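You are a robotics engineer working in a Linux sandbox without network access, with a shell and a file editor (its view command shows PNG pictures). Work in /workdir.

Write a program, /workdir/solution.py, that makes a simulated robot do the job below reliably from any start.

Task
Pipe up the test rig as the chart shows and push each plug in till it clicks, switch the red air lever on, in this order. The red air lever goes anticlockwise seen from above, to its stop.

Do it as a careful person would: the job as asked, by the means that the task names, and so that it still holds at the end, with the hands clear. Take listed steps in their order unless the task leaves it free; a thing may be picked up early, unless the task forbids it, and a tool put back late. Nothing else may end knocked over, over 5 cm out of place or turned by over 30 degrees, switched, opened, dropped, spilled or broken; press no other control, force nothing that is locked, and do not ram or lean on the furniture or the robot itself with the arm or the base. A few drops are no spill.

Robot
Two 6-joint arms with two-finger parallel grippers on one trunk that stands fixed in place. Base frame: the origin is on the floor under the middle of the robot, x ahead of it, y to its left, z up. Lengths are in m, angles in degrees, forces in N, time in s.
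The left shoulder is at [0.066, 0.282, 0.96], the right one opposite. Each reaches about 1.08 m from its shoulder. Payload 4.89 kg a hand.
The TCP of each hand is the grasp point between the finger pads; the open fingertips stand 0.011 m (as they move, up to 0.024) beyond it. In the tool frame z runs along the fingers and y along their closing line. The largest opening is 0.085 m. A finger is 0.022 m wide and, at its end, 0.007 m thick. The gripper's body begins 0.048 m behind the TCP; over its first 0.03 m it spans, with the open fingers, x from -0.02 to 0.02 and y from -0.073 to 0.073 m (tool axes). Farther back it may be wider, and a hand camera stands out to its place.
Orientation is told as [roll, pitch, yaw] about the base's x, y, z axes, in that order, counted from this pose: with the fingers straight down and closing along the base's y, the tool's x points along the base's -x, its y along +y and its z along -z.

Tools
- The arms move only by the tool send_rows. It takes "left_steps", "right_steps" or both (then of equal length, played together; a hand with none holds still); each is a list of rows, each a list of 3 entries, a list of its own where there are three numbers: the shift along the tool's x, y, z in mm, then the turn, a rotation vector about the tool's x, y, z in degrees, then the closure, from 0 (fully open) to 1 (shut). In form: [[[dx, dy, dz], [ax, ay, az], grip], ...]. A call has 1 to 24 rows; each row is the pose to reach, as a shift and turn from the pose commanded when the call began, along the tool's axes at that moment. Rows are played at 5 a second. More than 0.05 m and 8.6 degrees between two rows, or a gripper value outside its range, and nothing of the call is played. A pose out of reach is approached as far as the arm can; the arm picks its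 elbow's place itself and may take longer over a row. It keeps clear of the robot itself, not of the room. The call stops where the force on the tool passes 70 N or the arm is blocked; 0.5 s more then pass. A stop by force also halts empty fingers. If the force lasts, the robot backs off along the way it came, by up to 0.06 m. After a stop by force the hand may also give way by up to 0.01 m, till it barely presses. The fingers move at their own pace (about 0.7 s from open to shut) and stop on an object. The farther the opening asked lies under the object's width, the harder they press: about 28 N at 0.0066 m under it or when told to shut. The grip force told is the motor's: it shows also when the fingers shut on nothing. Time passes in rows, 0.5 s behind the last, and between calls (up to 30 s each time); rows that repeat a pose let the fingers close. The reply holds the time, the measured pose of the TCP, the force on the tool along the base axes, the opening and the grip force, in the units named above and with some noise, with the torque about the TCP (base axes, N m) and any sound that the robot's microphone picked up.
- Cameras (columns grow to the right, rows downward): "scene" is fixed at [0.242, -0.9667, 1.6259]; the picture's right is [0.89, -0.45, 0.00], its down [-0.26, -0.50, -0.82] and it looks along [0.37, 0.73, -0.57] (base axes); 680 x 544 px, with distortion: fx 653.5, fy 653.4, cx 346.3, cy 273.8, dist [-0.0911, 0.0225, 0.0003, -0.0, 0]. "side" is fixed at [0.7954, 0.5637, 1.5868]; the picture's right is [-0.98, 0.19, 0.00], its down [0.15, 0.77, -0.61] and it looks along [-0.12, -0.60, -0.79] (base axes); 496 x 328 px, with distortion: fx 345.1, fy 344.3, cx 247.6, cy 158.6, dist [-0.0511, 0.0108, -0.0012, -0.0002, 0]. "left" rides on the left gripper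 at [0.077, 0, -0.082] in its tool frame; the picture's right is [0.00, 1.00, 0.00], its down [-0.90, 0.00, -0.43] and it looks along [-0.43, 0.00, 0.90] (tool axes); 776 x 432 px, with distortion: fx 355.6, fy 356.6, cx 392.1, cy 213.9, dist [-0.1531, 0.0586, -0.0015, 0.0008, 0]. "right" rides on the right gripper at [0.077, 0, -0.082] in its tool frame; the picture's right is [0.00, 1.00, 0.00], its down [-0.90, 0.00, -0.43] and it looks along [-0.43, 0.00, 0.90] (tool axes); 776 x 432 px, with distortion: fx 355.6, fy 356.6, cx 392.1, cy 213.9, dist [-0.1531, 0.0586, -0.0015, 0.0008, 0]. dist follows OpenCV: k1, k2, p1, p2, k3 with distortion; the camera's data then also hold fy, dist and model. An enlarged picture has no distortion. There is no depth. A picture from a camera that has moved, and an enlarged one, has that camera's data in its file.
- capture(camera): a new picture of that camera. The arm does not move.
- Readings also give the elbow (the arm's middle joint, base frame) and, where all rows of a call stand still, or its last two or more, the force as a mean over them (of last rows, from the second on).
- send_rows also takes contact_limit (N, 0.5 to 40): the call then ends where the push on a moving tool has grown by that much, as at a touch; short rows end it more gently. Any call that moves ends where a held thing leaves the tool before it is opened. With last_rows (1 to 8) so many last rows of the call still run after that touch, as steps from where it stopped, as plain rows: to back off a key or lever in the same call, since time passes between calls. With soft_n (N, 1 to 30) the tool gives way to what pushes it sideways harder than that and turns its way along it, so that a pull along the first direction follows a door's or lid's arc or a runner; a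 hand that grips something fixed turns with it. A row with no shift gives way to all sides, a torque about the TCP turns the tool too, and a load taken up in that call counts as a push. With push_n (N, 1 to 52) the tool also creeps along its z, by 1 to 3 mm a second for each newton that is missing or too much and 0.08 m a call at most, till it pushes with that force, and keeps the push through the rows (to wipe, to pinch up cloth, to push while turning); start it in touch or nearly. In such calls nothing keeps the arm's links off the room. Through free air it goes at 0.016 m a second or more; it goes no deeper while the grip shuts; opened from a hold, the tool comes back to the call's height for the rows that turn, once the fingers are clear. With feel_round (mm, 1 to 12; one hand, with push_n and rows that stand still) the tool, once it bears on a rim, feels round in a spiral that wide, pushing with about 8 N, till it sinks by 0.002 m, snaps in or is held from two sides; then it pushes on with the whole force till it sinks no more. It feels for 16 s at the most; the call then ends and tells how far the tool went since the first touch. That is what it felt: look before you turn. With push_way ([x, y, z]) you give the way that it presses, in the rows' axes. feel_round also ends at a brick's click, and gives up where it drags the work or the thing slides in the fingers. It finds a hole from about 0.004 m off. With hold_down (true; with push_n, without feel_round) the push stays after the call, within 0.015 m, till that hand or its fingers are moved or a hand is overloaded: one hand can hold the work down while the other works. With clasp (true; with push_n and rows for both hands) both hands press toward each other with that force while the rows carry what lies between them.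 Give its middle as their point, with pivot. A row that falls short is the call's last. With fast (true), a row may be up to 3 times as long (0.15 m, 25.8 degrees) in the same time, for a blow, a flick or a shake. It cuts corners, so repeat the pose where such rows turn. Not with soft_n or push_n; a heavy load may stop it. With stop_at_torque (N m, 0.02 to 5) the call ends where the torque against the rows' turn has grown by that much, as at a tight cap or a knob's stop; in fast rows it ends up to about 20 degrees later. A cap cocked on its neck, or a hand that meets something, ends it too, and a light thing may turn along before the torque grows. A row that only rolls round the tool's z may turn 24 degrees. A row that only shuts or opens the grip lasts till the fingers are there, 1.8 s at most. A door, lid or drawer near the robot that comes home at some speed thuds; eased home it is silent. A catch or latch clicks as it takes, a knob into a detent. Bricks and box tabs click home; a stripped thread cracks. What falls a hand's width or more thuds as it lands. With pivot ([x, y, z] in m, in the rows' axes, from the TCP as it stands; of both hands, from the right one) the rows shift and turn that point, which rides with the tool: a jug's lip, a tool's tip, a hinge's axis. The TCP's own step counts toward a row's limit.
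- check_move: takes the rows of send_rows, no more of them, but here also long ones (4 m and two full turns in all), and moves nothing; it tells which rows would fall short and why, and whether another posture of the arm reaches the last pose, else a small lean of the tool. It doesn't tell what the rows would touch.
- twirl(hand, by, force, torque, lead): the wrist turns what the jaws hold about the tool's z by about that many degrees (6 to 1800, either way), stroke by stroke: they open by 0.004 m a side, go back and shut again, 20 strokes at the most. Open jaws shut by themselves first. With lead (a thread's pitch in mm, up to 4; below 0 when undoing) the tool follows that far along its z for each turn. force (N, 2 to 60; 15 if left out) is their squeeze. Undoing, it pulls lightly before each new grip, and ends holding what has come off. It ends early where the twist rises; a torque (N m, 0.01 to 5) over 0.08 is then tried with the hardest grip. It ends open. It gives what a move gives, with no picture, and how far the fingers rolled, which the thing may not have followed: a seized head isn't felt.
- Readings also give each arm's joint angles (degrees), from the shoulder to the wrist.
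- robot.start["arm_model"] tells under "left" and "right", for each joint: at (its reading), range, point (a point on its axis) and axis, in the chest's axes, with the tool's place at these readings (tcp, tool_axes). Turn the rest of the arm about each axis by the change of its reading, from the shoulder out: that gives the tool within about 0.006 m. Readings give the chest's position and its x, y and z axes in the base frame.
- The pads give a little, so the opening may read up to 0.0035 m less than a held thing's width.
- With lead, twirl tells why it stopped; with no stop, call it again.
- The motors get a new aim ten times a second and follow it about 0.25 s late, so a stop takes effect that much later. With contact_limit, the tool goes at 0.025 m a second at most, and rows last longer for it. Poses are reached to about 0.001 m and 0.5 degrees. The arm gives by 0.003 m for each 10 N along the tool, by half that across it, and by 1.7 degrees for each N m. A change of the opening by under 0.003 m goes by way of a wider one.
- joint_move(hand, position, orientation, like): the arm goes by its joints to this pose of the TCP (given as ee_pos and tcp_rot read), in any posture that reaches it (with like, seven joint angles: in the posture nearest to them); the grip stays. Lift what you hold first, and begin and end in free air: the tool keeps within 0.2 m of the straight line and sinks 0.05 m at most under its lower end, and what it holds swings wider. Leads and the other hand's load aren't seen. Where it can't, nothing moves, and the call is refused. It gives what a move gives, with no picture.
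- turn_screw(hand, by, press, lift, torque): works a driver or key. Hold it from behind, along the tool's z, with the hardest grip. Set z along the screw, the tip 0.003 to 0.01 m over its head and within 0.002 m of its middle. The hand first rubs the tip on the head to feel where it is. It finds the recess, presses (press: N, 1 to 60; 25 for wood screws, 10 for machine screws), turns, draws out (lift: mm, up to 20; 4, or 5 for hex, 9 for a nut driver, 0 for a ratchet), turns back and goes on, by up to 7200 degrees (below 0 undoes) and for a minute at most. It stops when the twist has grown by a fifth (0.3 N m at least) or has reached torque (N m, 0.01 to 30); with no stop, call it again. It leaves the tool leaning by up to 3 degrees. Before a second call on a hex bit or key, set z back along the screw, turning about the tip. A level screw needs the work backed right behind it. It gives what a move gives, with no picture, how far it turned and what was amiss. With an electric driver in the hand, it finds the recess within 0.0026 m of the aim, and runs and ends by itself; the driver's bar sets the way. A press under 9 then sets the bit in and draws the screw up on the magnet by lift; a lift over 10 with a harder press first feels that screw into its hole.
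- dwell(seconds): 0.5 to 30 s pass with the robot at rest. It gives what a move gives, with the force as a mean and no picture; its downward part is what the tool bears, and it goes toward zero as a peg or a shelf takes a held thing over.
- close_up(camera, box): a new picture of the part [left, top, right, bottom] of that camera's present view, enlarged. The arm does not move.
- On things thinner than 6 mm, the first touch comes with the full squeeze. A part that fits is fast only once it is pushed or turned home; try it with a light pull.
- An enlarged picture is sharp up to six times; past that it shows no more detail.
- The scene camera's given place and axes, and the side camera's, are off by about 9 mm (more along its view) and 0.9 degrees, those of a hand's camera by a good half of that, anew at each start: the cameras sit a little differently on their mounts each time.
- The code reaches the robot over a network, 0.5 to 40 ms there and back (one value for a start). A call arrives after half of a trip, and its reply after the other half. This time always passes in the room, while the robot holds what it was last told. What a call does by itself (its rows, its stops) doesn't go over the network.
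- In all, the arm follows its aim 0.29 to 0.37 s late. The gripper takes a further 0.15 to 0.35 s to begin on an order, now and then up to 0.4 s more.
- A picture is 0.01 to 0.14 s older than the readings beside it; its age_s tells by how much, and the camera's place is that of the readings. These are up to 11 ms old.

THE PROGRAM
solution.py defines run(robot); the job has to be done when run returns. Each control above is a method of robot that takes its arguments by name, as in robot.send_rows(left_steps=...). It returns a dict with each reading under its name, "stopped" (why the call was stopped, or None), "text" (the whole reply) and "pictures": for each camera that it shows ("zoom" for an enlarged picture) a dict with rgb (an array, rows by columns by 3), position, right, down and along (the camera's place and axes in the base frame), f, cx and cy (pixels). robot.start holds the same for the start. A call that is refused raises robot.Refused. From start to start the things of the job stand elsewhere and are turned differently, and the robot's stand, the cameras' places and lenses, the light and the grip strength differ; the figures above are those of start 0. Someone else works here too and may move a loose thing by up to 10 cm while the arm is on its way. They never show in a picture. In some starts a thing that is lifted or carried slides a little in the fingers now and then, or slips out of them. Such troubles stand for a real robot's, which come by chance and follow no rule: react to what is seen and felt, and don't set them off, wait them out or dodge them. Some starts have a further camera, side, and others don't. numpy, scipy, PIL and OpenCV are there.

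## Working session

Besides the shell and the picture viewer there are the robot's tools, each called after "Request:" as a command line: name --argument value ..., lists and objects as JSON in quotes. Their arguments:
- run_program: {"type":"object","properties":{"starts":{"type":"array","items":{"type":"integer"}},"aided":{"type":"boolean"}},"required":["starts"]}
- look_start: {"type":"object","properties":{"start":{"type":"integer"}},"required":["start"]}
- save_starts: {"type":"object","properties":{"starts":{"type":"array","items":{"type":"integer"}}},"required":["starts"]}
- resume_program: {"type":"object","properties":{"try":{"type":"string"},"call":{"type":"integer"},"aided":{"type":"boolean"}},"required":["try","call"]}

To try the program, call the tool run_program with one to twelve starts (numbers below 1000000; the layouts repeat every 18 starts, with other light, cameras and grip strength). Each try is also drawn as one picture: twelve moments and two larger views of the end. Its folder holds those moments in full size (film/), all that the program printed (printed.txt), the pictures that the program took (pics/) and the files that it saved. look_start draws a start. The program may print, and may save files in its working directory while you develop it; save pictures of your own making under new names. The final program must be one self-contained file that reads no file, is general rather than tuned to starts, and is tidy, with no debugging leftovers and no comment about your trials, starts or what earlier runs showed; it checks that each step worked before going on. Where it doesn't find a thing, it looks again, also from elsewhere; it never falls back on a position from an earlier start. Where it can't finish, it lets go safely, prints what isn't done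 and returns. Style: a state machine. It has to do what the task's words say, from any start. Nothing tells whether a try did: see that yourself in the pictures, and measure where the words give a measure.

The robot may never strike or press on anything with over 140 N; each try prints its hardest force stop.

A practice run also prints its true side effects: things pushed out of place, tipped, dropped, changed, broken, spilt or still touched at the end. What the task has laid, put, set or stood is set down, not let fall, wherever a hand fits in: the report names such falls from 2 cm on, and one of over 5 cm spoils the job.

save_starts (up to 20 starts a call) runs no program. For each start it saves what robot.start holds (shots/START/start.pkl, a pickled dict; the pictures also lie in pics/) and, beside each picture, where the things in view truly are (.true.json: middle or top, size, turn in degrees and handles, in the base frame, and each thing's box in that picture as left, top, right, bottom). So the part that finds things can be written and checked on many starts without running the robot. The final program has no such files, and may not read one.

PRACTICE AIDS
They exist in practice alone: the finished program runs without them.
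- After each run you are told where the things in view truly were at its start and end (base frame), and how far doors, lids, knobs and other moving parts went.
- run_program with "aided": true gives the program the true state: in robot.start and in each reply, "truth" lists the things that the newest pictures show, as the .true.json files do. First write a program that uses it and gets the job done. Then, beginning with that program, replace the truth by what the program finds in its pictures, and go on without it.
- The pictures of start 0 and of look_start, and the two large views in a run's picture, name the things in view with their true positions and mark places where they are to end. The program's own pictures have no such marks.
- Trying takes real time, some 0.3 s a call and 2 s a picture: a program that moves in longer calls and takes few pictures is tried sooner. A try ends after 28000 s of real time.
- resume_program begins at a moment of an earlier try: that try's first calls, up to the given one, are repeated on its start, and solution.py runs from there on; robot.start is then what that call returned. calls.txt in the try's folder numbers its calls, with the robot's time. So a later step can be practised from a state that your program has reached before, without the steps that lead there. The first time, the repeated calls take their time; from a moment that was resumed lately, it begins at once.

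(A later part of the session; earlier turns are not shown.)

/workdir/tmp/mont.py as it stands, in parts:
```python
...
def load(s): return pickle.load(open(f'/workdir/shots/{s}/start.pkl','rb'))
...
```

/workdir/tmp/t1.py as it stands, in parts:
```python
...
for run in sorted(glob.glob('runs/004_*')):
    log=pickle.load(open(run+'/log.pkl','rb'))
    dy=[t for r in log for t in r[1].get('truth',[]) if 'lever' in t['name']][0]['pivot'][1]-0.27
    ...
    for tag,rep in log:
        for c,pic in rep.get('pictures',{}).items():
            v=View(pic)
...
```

```bash
cd /workdir; for s in 0 1 2 3 9 12; do echo "== $s"; grep -E "^(PLUG|MOVED|LOST|NO CLICK|no plug|  inhand)" runs/005_start$s/printed.txt | tr -d '\n' | sed 's/PLUG/\nP/g; s/  inhand//g; s/  */ /g' | cut -c1-200; echo; done
```

```text
== 0

P black BLOW [0.813, -0.001, 0.746] -5.0 90 [ 10.4 -0.2 -20.5] -5.0 90 [ 10.9 0.3 -20.3] 0.0 90
P black E [0.797, 0.079, 0.747] 45.0 90 [ 9.9 0.2 -20.2] 45.0 90 [ 10.4 0.1 -20.4] 0.0 90
P blue GRIP [0.802, -0.15, 0.746] 12.0 90 [ 9.7 -0.4 -21.9] 12.0 90 [ 9. -0.3 -21.5] 0.0 90
P blue D [0.781, -0.042, 0.747] 39.0 90 [ 10.6 0.1 -20.2] 40.0 90 [ 9.6 0.5 -21. ] 1.0 90
P red A [0.757, 0.028, 0.747] -4.0 90 [ 9.4 0.2 -22. ] -3.0 90 [ 10. -0.3 -21.5] 1.0 90
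P red CLAMP [0.735, 0.18, 0.747] 35.0 89 [ 10.7 0.3 -21.5] 36.0 90 [ 11.1 0. -20.6] 0.0 90
P yellow B [0.751, 0.104, 0.747] -34.0 90 [ 11.1 -0.4 -21.7] -34.0 90 [ 11.4 0.5 -22.7] -1.0 90
P yellow OPEN [0.817, 0.195, 0.747] 23.0 90 [ 11.2 0.5 -23.5] 25.0 90 [ 11.2 0.8 -22.6] 2.0 90
P green C [0.772, -0.32, 0.746] 8.0 90 [ 9.5 0.4 -21.5] 8.0 90 [ 10.4 0.4 -21.5] 0.0 90
P green RELEASE [0.75, -0.301, 0.747] -60.0 90 [ 9.9 -0.2 -23.1] -60.0 90 [ 9.9 0. -23.2] 0.0 90

== 1

P black BLOW [0.77, -0.131, 0.746] 25.0 90 [ 9.3 0.2 -19.6] 25.0 90 [ 9.1 0.1 -19.5] 0.0 91
P black E [0.717, -0.031, 0.747] 71.0 90 [ 10.8 -0. -19.8] 71.0 91 [ 10.6 -0. -19.9] 0.0 91
P blue GRIP [0.644, -0.278, 0.746] -21.0 90 [ 9.8 -0.4 -21.9] -21.0 90 [ 9.5 0.1 -22.4] 0.0 90
P blue D [0.694, -0.17, 0.747] 66.0 90 [ 10.9 0.6 -20.4] 66.0 91 [ 11.2 -0.4 -20.4] 0.0 90
P red A [0.806, -0.05, 0.747] 3.0 90 [ 11.3 -0.5 -20.5] 3.0 90 [ 11.4 0.4 -20.8] 0.0 89NO CLICK
P red A [0.849, -0.069, 0.747] 4.0 90 [ 10.2 -0.2 -21.6] 4.0 91 [ 10.2 0.1 -22.1] 1.0 90
P red CLAMP [0.803, 0.061, 0.747] 12.0 90 [ 8.5 0.2 -20.1] 12.0 90 [ 8.6 0.4 -20.4] 0.0 90
P yellow B [0.746, 0.102, 0.746] 11.0 90 [ 10.9 0. -21. ] 11.0 90 [ 10.6 -0.2 -20.7] 0.0 90
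P yellow OPEN [0.727, 0.154, 0.747] 72.0 90 [ 10.3 0.2 -22.5] 73.0 90 [ 9.9 -0.2 -22.1] 1.0 90
P green C [0.805, -0.378, 0.746] -21.0 90 [ 10.4 0.7 -21.4] -21.0 90 [ 10.3 0.3 -21.8] 0.0 90
P green RELEASE [0.751, -0.401, 0.747] -65.0 90 [ 9.7 0.1 -22.3] -65.0 90 [ 9.1 0.3 -21.8] 0.0 90

== 2

P black BLOW [0.734, -0.139, 0.746] 9.0 90 [ 9.7 -0.1 -21.4] 9.0 90 [ 9.8 0.4 -21.6] 0.0 91
P black E [0.719, -0.034, 0.747] 39.0 89 [ 11.3 0. -21.2] 39.0 89 [ 10.5 -0.1 -21.4] 1.0 89
P blue GRIP [0.707, -0.184, 0.747] -13.0 90 [ 20.6 -1.2 -29. ] -25.0 91 [-106.7 130. -51.3] -23.0 90LOST
P blue GRIP [0.719, -0.186, 0.746] -23.0 90 [ 10.4 0.7 -22. ] -23.0 90 [ 9.6 0.4 -22.4] 0.0 90
P blue D [0.75, -0.084, 0.747] 57.0 90 [ 10.6 0.2 -21. ] 57.0 90 [ 9.9 0.5 -20.5] 1.0 90
P red A [0.784, -0.006, 0.747] 8.0 90 [ 10.5 0.1 -21.3] 8.0 90 [ 10.4 -0.1 -21.3] 0.0 91
P red CLAMP [0.769, 0.105, 0.747] 22.0 90 [ 9.4 0.4 -21.4] 23.0 90 [ 9.4 0.6 -21.5] 1.0 90
P yellow B [0.881, 0.187, 0.746] 9.0 90 [ 5.5 -3.3 -76.1] 9.0 90 [ 52.8 240.8 -54.1] 9.0 90LOST
P yellow B [0.881, 0.187, 0.746] 9.0 90 [ 9.7 1.3 -66.8] 9.0 90 [ 51.4 240.5 -54.3] 9.0 90LOST
P yellow B [0.881, 0.187, 0.746] 9.0 90 [ 4.1 7.1 -61.9] 9.0 90 [ 51.7 240.6 -55. ] 9.0 90LOST
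P yellow B [0.881, 0.187, 0.746] 9.0 90 [ 3.9 6.8 -62.2] 9.0 90 [ 52.5 240.1 -55.6] 9.0 90LOST
P green C [0.796, -0.296, 0.746] -21.0 90 [ 18. -0.7 -23.6] -26.0 93 [ 23.9 -50.2 -12. ] 16.0 89LOST
P green C [0.825, -0.255, 0.747] -32.0 90 [ 11.1 0.1 -21.5] -32.0 90 [ 10.8 -0.4 -22.3] 0.0 91
P green RELEASE [0.761, -0.393, 0.747] -74.0 90 [ 10.3 -0.6 -22.6] -74.0 90 [ 9.5 0.1 -22. ] -1.0 90

== 3

P black BLOW [0.758, 0.018, 0.746] 7.0 90 [ 9.9 0.5 -21.6] 7.0 90 [ 10.3 0.5 -21.8] 1.0 90
P black E [0.714, 0.078, 0.747] 79.0 90 [ 10.1 -0.4 -21.6] 79.0 90 [ 10.4 -0. -21.7] 1.0 90
P blue GRIP [0.649, -0.187, 0.746] -13.0 90 [ 10.2 0.3 -22.2] -14.0 90 [ 10.3 -0.3 -21.2] 0.0 90
P blue D [0.694, -0.097, 0.747] 55.0 90 [ 8.9 0.2 -21.7] 55.0 90 [ 8.4 -0.3 -21.8] 0.0 90
P red CLAMP [0.828, 0.062, 0.747] 15.0 90 [ 9.3 -0.4 -20. ] 15.0 90 [ 9.8 -0.2 -21.1] 1.0 90
P red A [0.821, -0.051, 0.747] -20.0 90 [ 10.8 -0.3 -22.4] -20.0 90 [ 10.8 0. -21.8] -1.0 90
P yellow B [0.838, 0.238, 0.746] 7.0 90 [ 9.3 0.4 -20.9] 7.0 90 [ 9.1 0.3 -21.7] 0.0 90
P yellow OPEN [0.781, 0.252, 0.747] 56.0 90 [ 9.3 0.3 -22. ] 56.0 90 [ 8.7 -0.3 -22.5] 1.0 91
P green C [0.752, -0.327, 0.746] 19.0 90 [ 10.1 -0. -21.4] 19.0 90 [ 10. -0.3 -21.5] 0.0 90
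P green RELEASE [0.75, -0.3, 0.747] -65.0 90 [ 9.9 -0.4 -22.2] -65.0 90 [ 9.5 0.6 -21.7] -1.0 90

== 9

P black BLOW [0.788, -0.091, 0.746] -6.0 90 [ 9.7 0. -21.6] -6.0 90 [ 10. -0. -22.2] 0.0 90
P black E [0.781, 0.0, 0.747] 64.0 86 [ 9.1 -0.2 -22.8] 65.0 88 [ 9.1 -0.1 -22.8] 1.0 88
P blue GRIP [0.696, -0.251, 0.747] -10.0 90 [ 10.4 -0.2 -19.8] -10.0 90 [ 11.2 0.4 -20.2] 0.0 90
P blue D [0.735, -0.154, 0.747] 57.0 90 [ 9.8 0.4 -20.6] 57.0 90 [ 10.7 0.4 -20.7] 0.0 90
P red CLAMP [0.819, -0.021, 0.747] 2.0 90 [ 8.4 0.3 -20.4] 2.0 90 [ 8.4 0.2 -21. ] 0.0 90
P red A [0.812, -0.13, 0.747] -15.0 90 [ 10.4 0.1 -21.7] -15.0 90 [ 10.4 -0.1 -21.8] -1.0 89
P yellow B [0.835, 0.15, 0.746] 16.0 90 [ 9.5 0.2 -20.3] 17.0 90 [ 9.3 -0.2 -20.3] 0.0 90
P yellow OPEN [0.768, 0.155, 0.747] 60.0 90 [ 8.9 -0.3 -22.5] 60.0 90 [ 9. 0.5 -22.1] 1.0 90
P green C [0.808, -0.396, 0.746] -3.0 90 [ 9.7 0.1 -19.9] -3.0 90 [ 10. -0.3 -20.8] 0.0 90
P green RELEASE [0.767, -0.402, 0.747] -59.0 90 [ 10. 0.2 -22. ] -59.0 90 [ 9.9 -0.2 -22.2] -1.0 90

== 12

P black BLOW [0.684, -0.025, 0.746] 7.0 90 [ 10.4 0.3 -21.9] 7.0 90 [ 10.3 0.2 -21.4] 0.0 90
P black E [0.676, 0.066, 0.747] 87.0 90 [ 10.1 -0.1 -22.8] 87.0 90 [ 10.5 0.6 -22.4] 1.0 90
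P blue D [0.796, -0.124, 0.746] 1.0 90 [ 10.9 -0.2 -23.2] -1.0 90 [ 10.4 -0.4 -23.3] -2.0 90
P blue GRIP [0.8, -0.238, 0.747] -5.0 90 [ 10.3 -0.1 -21.2] -5.0 90 [ 10.5 0.5 -20.3] 6.0 106NO CLICK
P blue GRIP [0.851, -0.272, 0.747] -20.0 90 [ 10.2 -0.5 -21.6] -20.0 90 [ 10.1 0.3 -21.5] 0.0 90
P red CLAMP [0.793, 0.069, 0.746] -12.0 90 [ 9.8 -0.5 -21.2] -12.0 90 [ 10.5 -0.4 -21.9] 0.0 90
P red A [0.77, -0.041, 0.747] -29.0 90 [ 10.2 -0.5 -22.3] -30.0 90 [ 9.6 -0.3 -22. ] -1.0 90
P yellow B [0.82, 0.23, 0.746] -33.0 90 [ 9.8 -0. -22.2] -33.0 90 [ 9. -0.4 -21.5] 1.0 90
P yellow OPEN [0.815, 0.232, 0.747] 35.0 90 [ 10. 0.1 -22.2] 35.0 90 [ 10.5 0.5 -22. ] 0.0 90
P green C [0.757, -0.23, 0.747] -21.0 90 [ 10.7 0.1 -21.5] -22.0 90 [ 11.1 -0.1 -21.9] 0.0 90
P green RELEASE [0.664, -0.293, 0.747] 269.0 90 [ 8.9 -0.4 -22.4] 269.0 90 [ 9.1 0. -22.5] -1.0 89
```

```bash
cd /workdir; c() { sed 's/stop None \[\] {}//; s/stop stopped in row \([0-9]*\)[^:]*: \(.\{40\}\).*heard.: \(.\{10\}\).*/STOP\1 \2 HEARD \3/; s/stop stopped in row \([0-9]*\)[^:]*: \(.\{50\}\).*/STOP\1 \2/' | cut -c1-190; }; echo; grep -A13 "PLUG red A \[0.806" runs/005_start1/printed.txt | c; echo;  grep -A12 "PLUG blue GRIP \[0.8," runs/005_start12/printed.txt | c; echo; grep -A8 "PLUG blue GRIP \[0.707" runs/005_start2/printed.txt | c; grep -m1 -A8 "PLUG yellow B" runs/005_start2/printed.txt | c;  grep -A8 "PLUG green C \[0.796" runs/005_start2/printed.txt | c; grep -E "^(push|pull)" runs/005_start3/printed.txt | c | head -8
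cat > dev/pics.py <<'E'
import sys,pickle,cv2,numpy as np
# pics.py run cols scale filter(tag:cam) [slice]
run,cols,sc=sys.argv[1],int(sys.argv[2]),float(sys.argv[3]); flt=sys.argv[4].split(','); 
log=pickle.load(open(run+'/log.pkl','rb')); W,H=int(776*sc),int(436*sc); ims=[]
for i,(tag,rep) in enumerate(log):
    for c,pic in rep.get('pictures',{}).items():
        if any(f in f'{tag}:{c}' for f in flt):
            im=cv2.resize(np.ascontiguousarray(pic['rgb'][:,:,::-1]),(W,H),interpolation=cv2.INTER_AREA); im=cv2.convertScaleAbs(im,alpha=1.3)
            cv2.putText(im,f'{i} {tag}:{c}',(5,15),0,0.5,(0,255,255),1); ims.append(im)
if len(sys.argv)>5: ims=eval('[ims[i] for i in np.r_[%s] if i<len(ims)]'%sys.argv[5])
while len(ims)%cols: ims.append(np.zeros((H,W,3),np.uint8))
cv2.imwrite('/workdir/tmp/s.png',np.vstack([np.hstack(ims[i:i+cols]) for i in range(0,len(ims),cols)]))
E
python3 dev/pics.py runs/005_start2 4 0.6 over:right
```

```text
PLUG red A [0.806, -0.05, 0.747] 3.0 90
hover t 107.3 pos [0.7999, -0.0488, 0.83] err [3.9 1.7 2. ] [-0.3, -19.8, 3.3] F [0.2, 0.4, -0.6] w 0.0239 0.0 
low t 109.7 pos [0.7945, -0.0504, 0.7747] err [-1.5  0.1 -1.3] [0.1, -20.2, 2.7] F [-0.1, -1.0, 0.3] w 0.0239 0.1 
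down t 111.2 pos [0.7946, -0.0502, 0.7675] err [-1.4  0.3 -0.5] [0.1, -20.2, 3.2] F [-0.2, -0.6, -0.6] w 0.0239 0.1 
close t 112.5 pos [0.7946, -0.0502, 0.7675] err [0. 0. 0.] [0.1, -20.2, 3.2] F [0.5, -0.2, -0.7] w 0.0127 37.9 
  inhand [ 11.3  -0.5 -20.5] 3.0 90
carry t 114.7 pos [0.8288, -0.0673, 0.8039] err [-0.2  0.7  2.4] [-0.2, -19.5, 0.0] F [0.1, -0.3, -0.2] w 0.0127 37.5 
  inhand [ 11.4   0.4 -20.8] 0.0 89
near t 115.8 pos [0.8333, -0.0685, 0.8003] err [-0.3 -0.1 -0.5] [-0.1, -20.2, 0.0] F [-0.2, -0.1, -0.2] w 0.0127 37.6 
push t 118.4 pos [0.841, -0.0705, 0.7979] err [-18.6  -2.1  -2.9] [0.4, -19.3, -0.3] F [-2.7, 0.0, -1.3] w 0.0127 38.0 STOP10 the force on the tool changed by as much as was as
NO CLICK
pull t 120.1 pos [0.8374, -0.0703, 0.7999] err [0.4 0.2 2. ] [-0.4, -20.9, 0.5] F [-0.6, 0.5, 0.6] w 0.0127 37.9 
open t 121.4 pos [0.8374, -0.0703, 0.7999] err [0. 0. 0.] [-0.4, -20.9, 0.5] F [0.2, 1.5, 0.5] w 0.0228 0.1 
leave t 122.8 pos [0.809, -0.0688, 0.861] err [1.6 1.5 1.1] [0.2, -20.3, -0.2] F [0.3, -0.2, 0.6] w 0.0228 0.0 

PLUG blue GRIP [0.8, -0.238, 0.747] -5.0 90
hover t 79.0 pos [0.7903, -0.2377, 0.8285] err [ 0.3 -0.6  0.5] [0.0, -20.2, -5.1] F [-0.7, 0.6, 0.4] w 0.0234 0.0 
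low t 80.5 pos [0.7912, -0.2363, 0.7758] err [ 1.2  0.8 -0.2] [0.0, -20.3, -5.1] F [0.9, 0.3, -0.4] w 0.0234 0.0 
down t 82.0 pos [0.7898, -0.237, 0.7682] err [-0.2  0.1  0.2] [-0.2, -19.8, -5.0] F [0.1, -0.1, 0.1] w 0.0234 0.1 
close t 83.5 pos [0.7898, -0.237, 0.7682] err [0. 0. 0.] [-0.2, -19.8, -4.5] F [-0.1, 0.0, 0.6] w 0.0129 34.7 
  inhand [ 10.3  -0.1 -21.2] -5.0 90
carry t 86.0 pos [0.8285, -0.2725, 0.8013] err [-0.5 -1.5 -0.2] [0.2, -20.1, -0.3] F [0.0, 0.5, 0.1] w 0.0129 34.7 
  inhand [ 10.5   0.5 -20.3] 6.0 106
near t 87.2 pos [0.8353, -0.2719, 0.8001] err [ 0.8 -0.4 -0.2] [0.2, -20.1, -0.3] F [0.5, 0.0, -0.7] w 0.0129 34.8 
push t 89.5 pos [0.8419, -0.2705, 0.8001] err [-18.6   1.   -0.2] [-0.1, -19.5, -0.2] F [-1.4, 0.8, -0.8] w 0.0129 34.4 STOP9 the force on the tool changed by as much as was as
NO CLICK
pull t 91.2 pos [0.838, -0.2708, 0.8007] err [ 0.1 -0.3  0.6] [-0.1, -20.6, 0.3] F [0.0, -0.1, -0.2] w 0.0129 35.4 
open t 92.5 pos [0.838, -0.2709, 0.8007] err [ 0.  -0.1  0. ] [-0.1, -20.5, 0.3] F [0.6, -0.4, 0.3] w 0.0222 0.1 

PLUG blue GRIP [0.707, -0.184, 0.747] -13.0 90
hover t 54.7 pos [0.6964, -0.1829, 0.8269] err [-0.9 -1.1 -1.1] [0.0, -19.9, -13.0] F [0.3, -0.1, 0.0] w 0.0237 0.0 
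low t 56.2 pos [0.6973, -0.1816, 0.7772] err [0.  0.2 1.2] [0.0, -19.9, -13.0] F [-0.2, 0.3, 1.5] w 0.0237 0.1 
down t 57.9 pos [0.6982, -0.1815, 0.7711] err [0.9 0.3 3.1] [0.1, -20.3, -13.0] F [-0.5, -0.2, 5.4] w 0.0237 0.0 
close t 60.3 pos [0.6979, -0.1804, 0.7748] err [-0.3  1.1  3.7] [0.5, -20.5, -13.2] F [-2.6, 1.2, 14.5] w 0.0037 7.5 
  inhand [ 20.6  -1.2 -29. ] -25.0 91
carry t 64.7 pos [0.828, -0.3148, 0.7955] err [-1.   6.2 -6. ] [0.6, -19.7, 0.7] F [-2.0, 17.8, 2.4] w 0.0032 30.8 
  inhand [-106.7  130.   -51.3] -23.0 90
LOST
PLUG yellow B [0.881, 0.187, 0.746] 9.0 90
hover t 165.6 pos [0.8716, 0.1881, 0.8268] err [ 0.5  2.7 -1.2] [0.2, -19.8, 8.9] F [0.1, 0.2, 0.6] w 0.0236 0.1 
low t 167.2 pos [0.8718, 0.1861, 0.8211] err [ 0.7  0.7 45.1] [2.9, -22.6, 8.5] F [-5.0, 0.9, 3.5] w 0.0423 0.0 STOP4 the force on the tool passed its limit at 76 N (th
down t 168.0 pos [0.8717, 0.1854, 0.8228] err [ 0.6 -0.  54.8] [2.3, -22.6, 8.7] F [0.3, -0.6, 2.2] w 0.0245 0.0 STOP1 the force on the tool changed by as much as was as
close t 169.4 pos [0.8721, 0.1861, 0.8218] err [ 0.4  0.7 -1. ] [2.2, -22.6, 8.7] F [-0.2, -0.6, -0.2] w 0.0002 23.5 stop None [] {'stops so far': '1, the hardest at 76 N'}
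  inhand [  5.5  -3.3 -76.1] 9.0 90
carry t 174.4 pos [0.8294, -0.0537, 0.8017] err [0.4 0.3 0.2] [-0.3, -19.6, 0.3] F [0.8, -0.6, -0.2] w 0.0002 23.3 stop None [] {'stops so far': '1, the hardest at 76 N'}
  inhand [ 52.8 240.8 -54.1] 9.0 90
LOST
PLUG green C [0.796, -0.296, 0.746] -21.0 90
hover t 230.9 pos [0.7878, -0.2923, 0.8281] err [1.1 0.1 0.1] [0.2, -20.2, -20.9] F [-0.4, -0.5, -0.1] w 0.0237 0.0 stop None [] {'stops so far': '2, the hardest at 76 N'}
low t 232.4 pos [0.7876, -0.2938, 0.7788] err [ 0.9 -1.4  2.8] [0.1, -20.0, -20.8] F [2.0, 0.2, 4.1] w 0.0237 0.9 stop None [] {'stops so far': '2, the hardest at 76 N'}
down t 234.1 pos [0.7885, -0.292, 0.7704] err [1.8 0.4 2.4] [0.1, -20.5, -21.1] F [7.1, 0.4, 8.7] w 0.0237 1.0 stop None [] {'stops so far': '2, the hardest at 76 N'}
close t 235.4 pos [0.7883, -0.2918, 0.7705] err [-0.2  0.2  0.1] [0.0, -20.4, -21.0] F [5.2, 1.2, 8.8] w 0.0125 30.6 stop None [] {'stops so far': '2, the hardest at 76 N'}
  inhand [ 18.   -0.7 -23.6] -26.0 93
carry t 239.7 pos [0.8273, -0.0908, 0.7964] err [-1.7 -0.8 -5.1] [0.2, -19.5, -0.2] F [-0.3, 0.0, 0.5] w 0.0023 30.8 stop None [] {'heard': 'pop', 'stops so far': '2, the hardest at 76 N'}
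  inhand [ 23.9 -50.2 -12. ] 16.0 89
LOST
push t 19.8 pos [0.8537, -0.1899, 0.8014] err [-7.   0.6 -0.4] [-0.1, -19.1, 0.0] F [-19.7, -0.5, 4.2] w 0.0127 25.0 stop None [] {'heard': 'snap'}
pull t 21.5 pos [0.8532, -0.1902, 0.8009] err [ 3.5 -0.3 -0.5] [0.3, -20.3, 0.4] F [-8.2, 3.4, 2.2] w 0.0127 24.3 
push t 44.6 pos [0.8539, -0.1119, 0.8016] err [-6.7  0.1 -0.1] [-0.2, -18.5, 0.3] F [-21.8, -2.2, 2.9] w 0.0128 24.9 stop None [] {'heard': 'snap'}
pull t 46.3 pos [0.8532, -0.1117, 0.8016] err [3.3 0.2 0. ] [0.0, -20.6, -0.2] F [-9.8, -3.2, 1.7] w 0.0128 25.1 
push t 68.0 pos [0.8537, -0.271, 0.8015] err [-7.  -0.3  0.3] [0.0, -18.6, 0.0] F [-21.6, 1.5, 3.2] w 0.0127 25.1 stop None [] {'heard': 'snap'}
pull t 69.6 pos [0.8533, -0.2711, 0.8011] err [ 3.6 -0.1 -0.4] [0.0, -20.3, -0.1] F [-13.5, -1.0, 1.5] w 0.0127 25.0 
push t 91.3 pos [0.855, -0.0759, 0.8013] err [-7.6 -0.2 -0.5] [0.0, -19.0, 0.0] F [-22.4, -5.1, 1.6] w 0.0129 25.0 stop None [] {'heard': 'snap'}
pull t 92.9 pos [0.8546, -0.076, 0.8008] err [ 3.6 -0.1 -0.5] [0.2, -20.2, -0.1] F [-10.3, -2.7, -0.3] w 0.0129 24.8 
```

View /workdir/tmp/s.png

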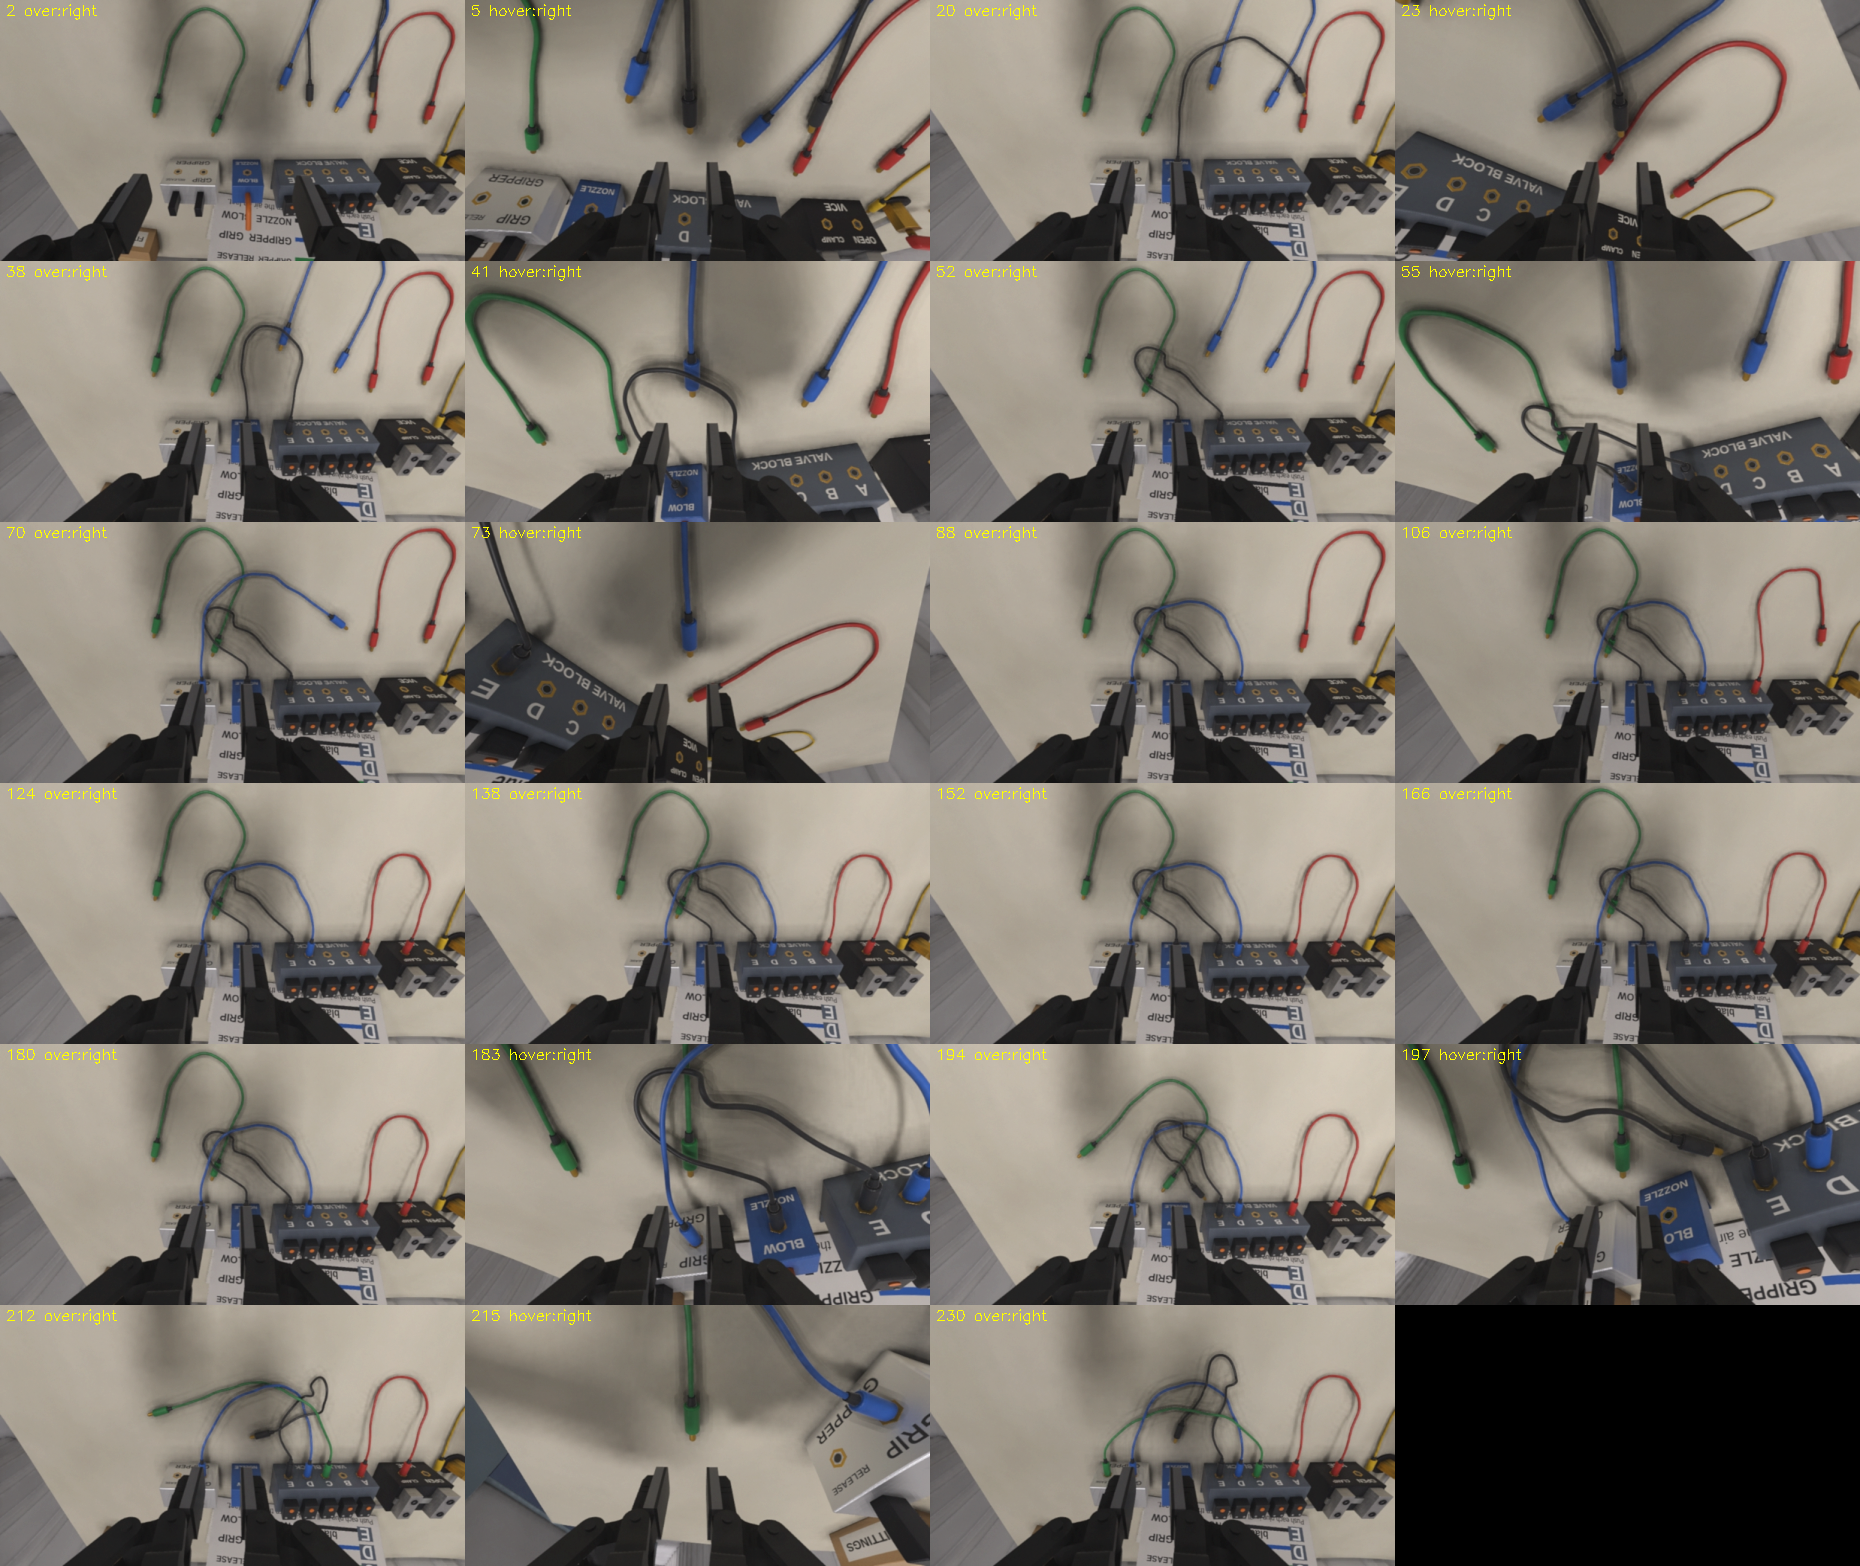

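```bash
cd /workdir; python3 dev/pics.py runs/005_start1 4 0.6 hover,closed,front "16:24"; cp tmp/s.png tmp/a.png;  python3 dev/pics.py runs/005_start12 4 0.6 hover,closed,front "8:20"; python3 -c "
import cv2,numpy as np
cv2.imwrite('tmp/s.png',np.vstack([cv2.imread('tmp/a.png'),cv2.imread('tmp/s.png')]))"; python3 - <<'E'
import pickle
log=pickle.load(open('/workdir/runs/005_start1/log.pkl','rb'))
for i,(t,r) in enumerate(log):
    if 't' in r and 113<r['t']<147 and t in('near','push','carry'): print(t,r['left_ee_pos'],r['left_joint angles'],r['left_contact_force'],r['left_ft_torque'])
E
```

```text
carry [0.8288, -0.0673, 0.8039] [26.1, 62.4, 0.0, 51.0, 131.1, 98.3, 24.8] [0.1, -0.3, -0.2] [0.01, -0.02, -0.02]
near [0.8333, -0.0685, 0.8003] [26.2, 63.2, 0.0, 50.1, 131.6, 98.7, 24.7] [-0.2, -0.1, -0.2] [0.01, 0.0, 0.01]
push [0.841, -0.0705, 0.7979] [26.0, 65.0, 0.0, 46.4, 128.7, 98.6, 24.5] [-2.7, 0.0, -1.3] [-0.03, 0.07, 0.02]
carry [0.8288, -0.0691, 0.8001] [26.3, 62.8, 0.0, 51.0, 131.8, 98.6, 25.1] [0.1, 0.0, -0.2] [0.03, 0.0, -0.03]
near [0.8354, -0.069, 0.8023] [26.2, 63.5, 0.0, 49.2, 130.8, 99.0, 24.8] [-0.2, -0.2, 0.8] [-0.02, -0.03, 0.01]
push [0.8537, -0.068, 0.8021] [25.4, 66.6, 0.0, 42.3, 125.9, 98.1, 24.0] [-20.1, 1.7, 2.3] [0.02, 0.37, 0.02]
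```

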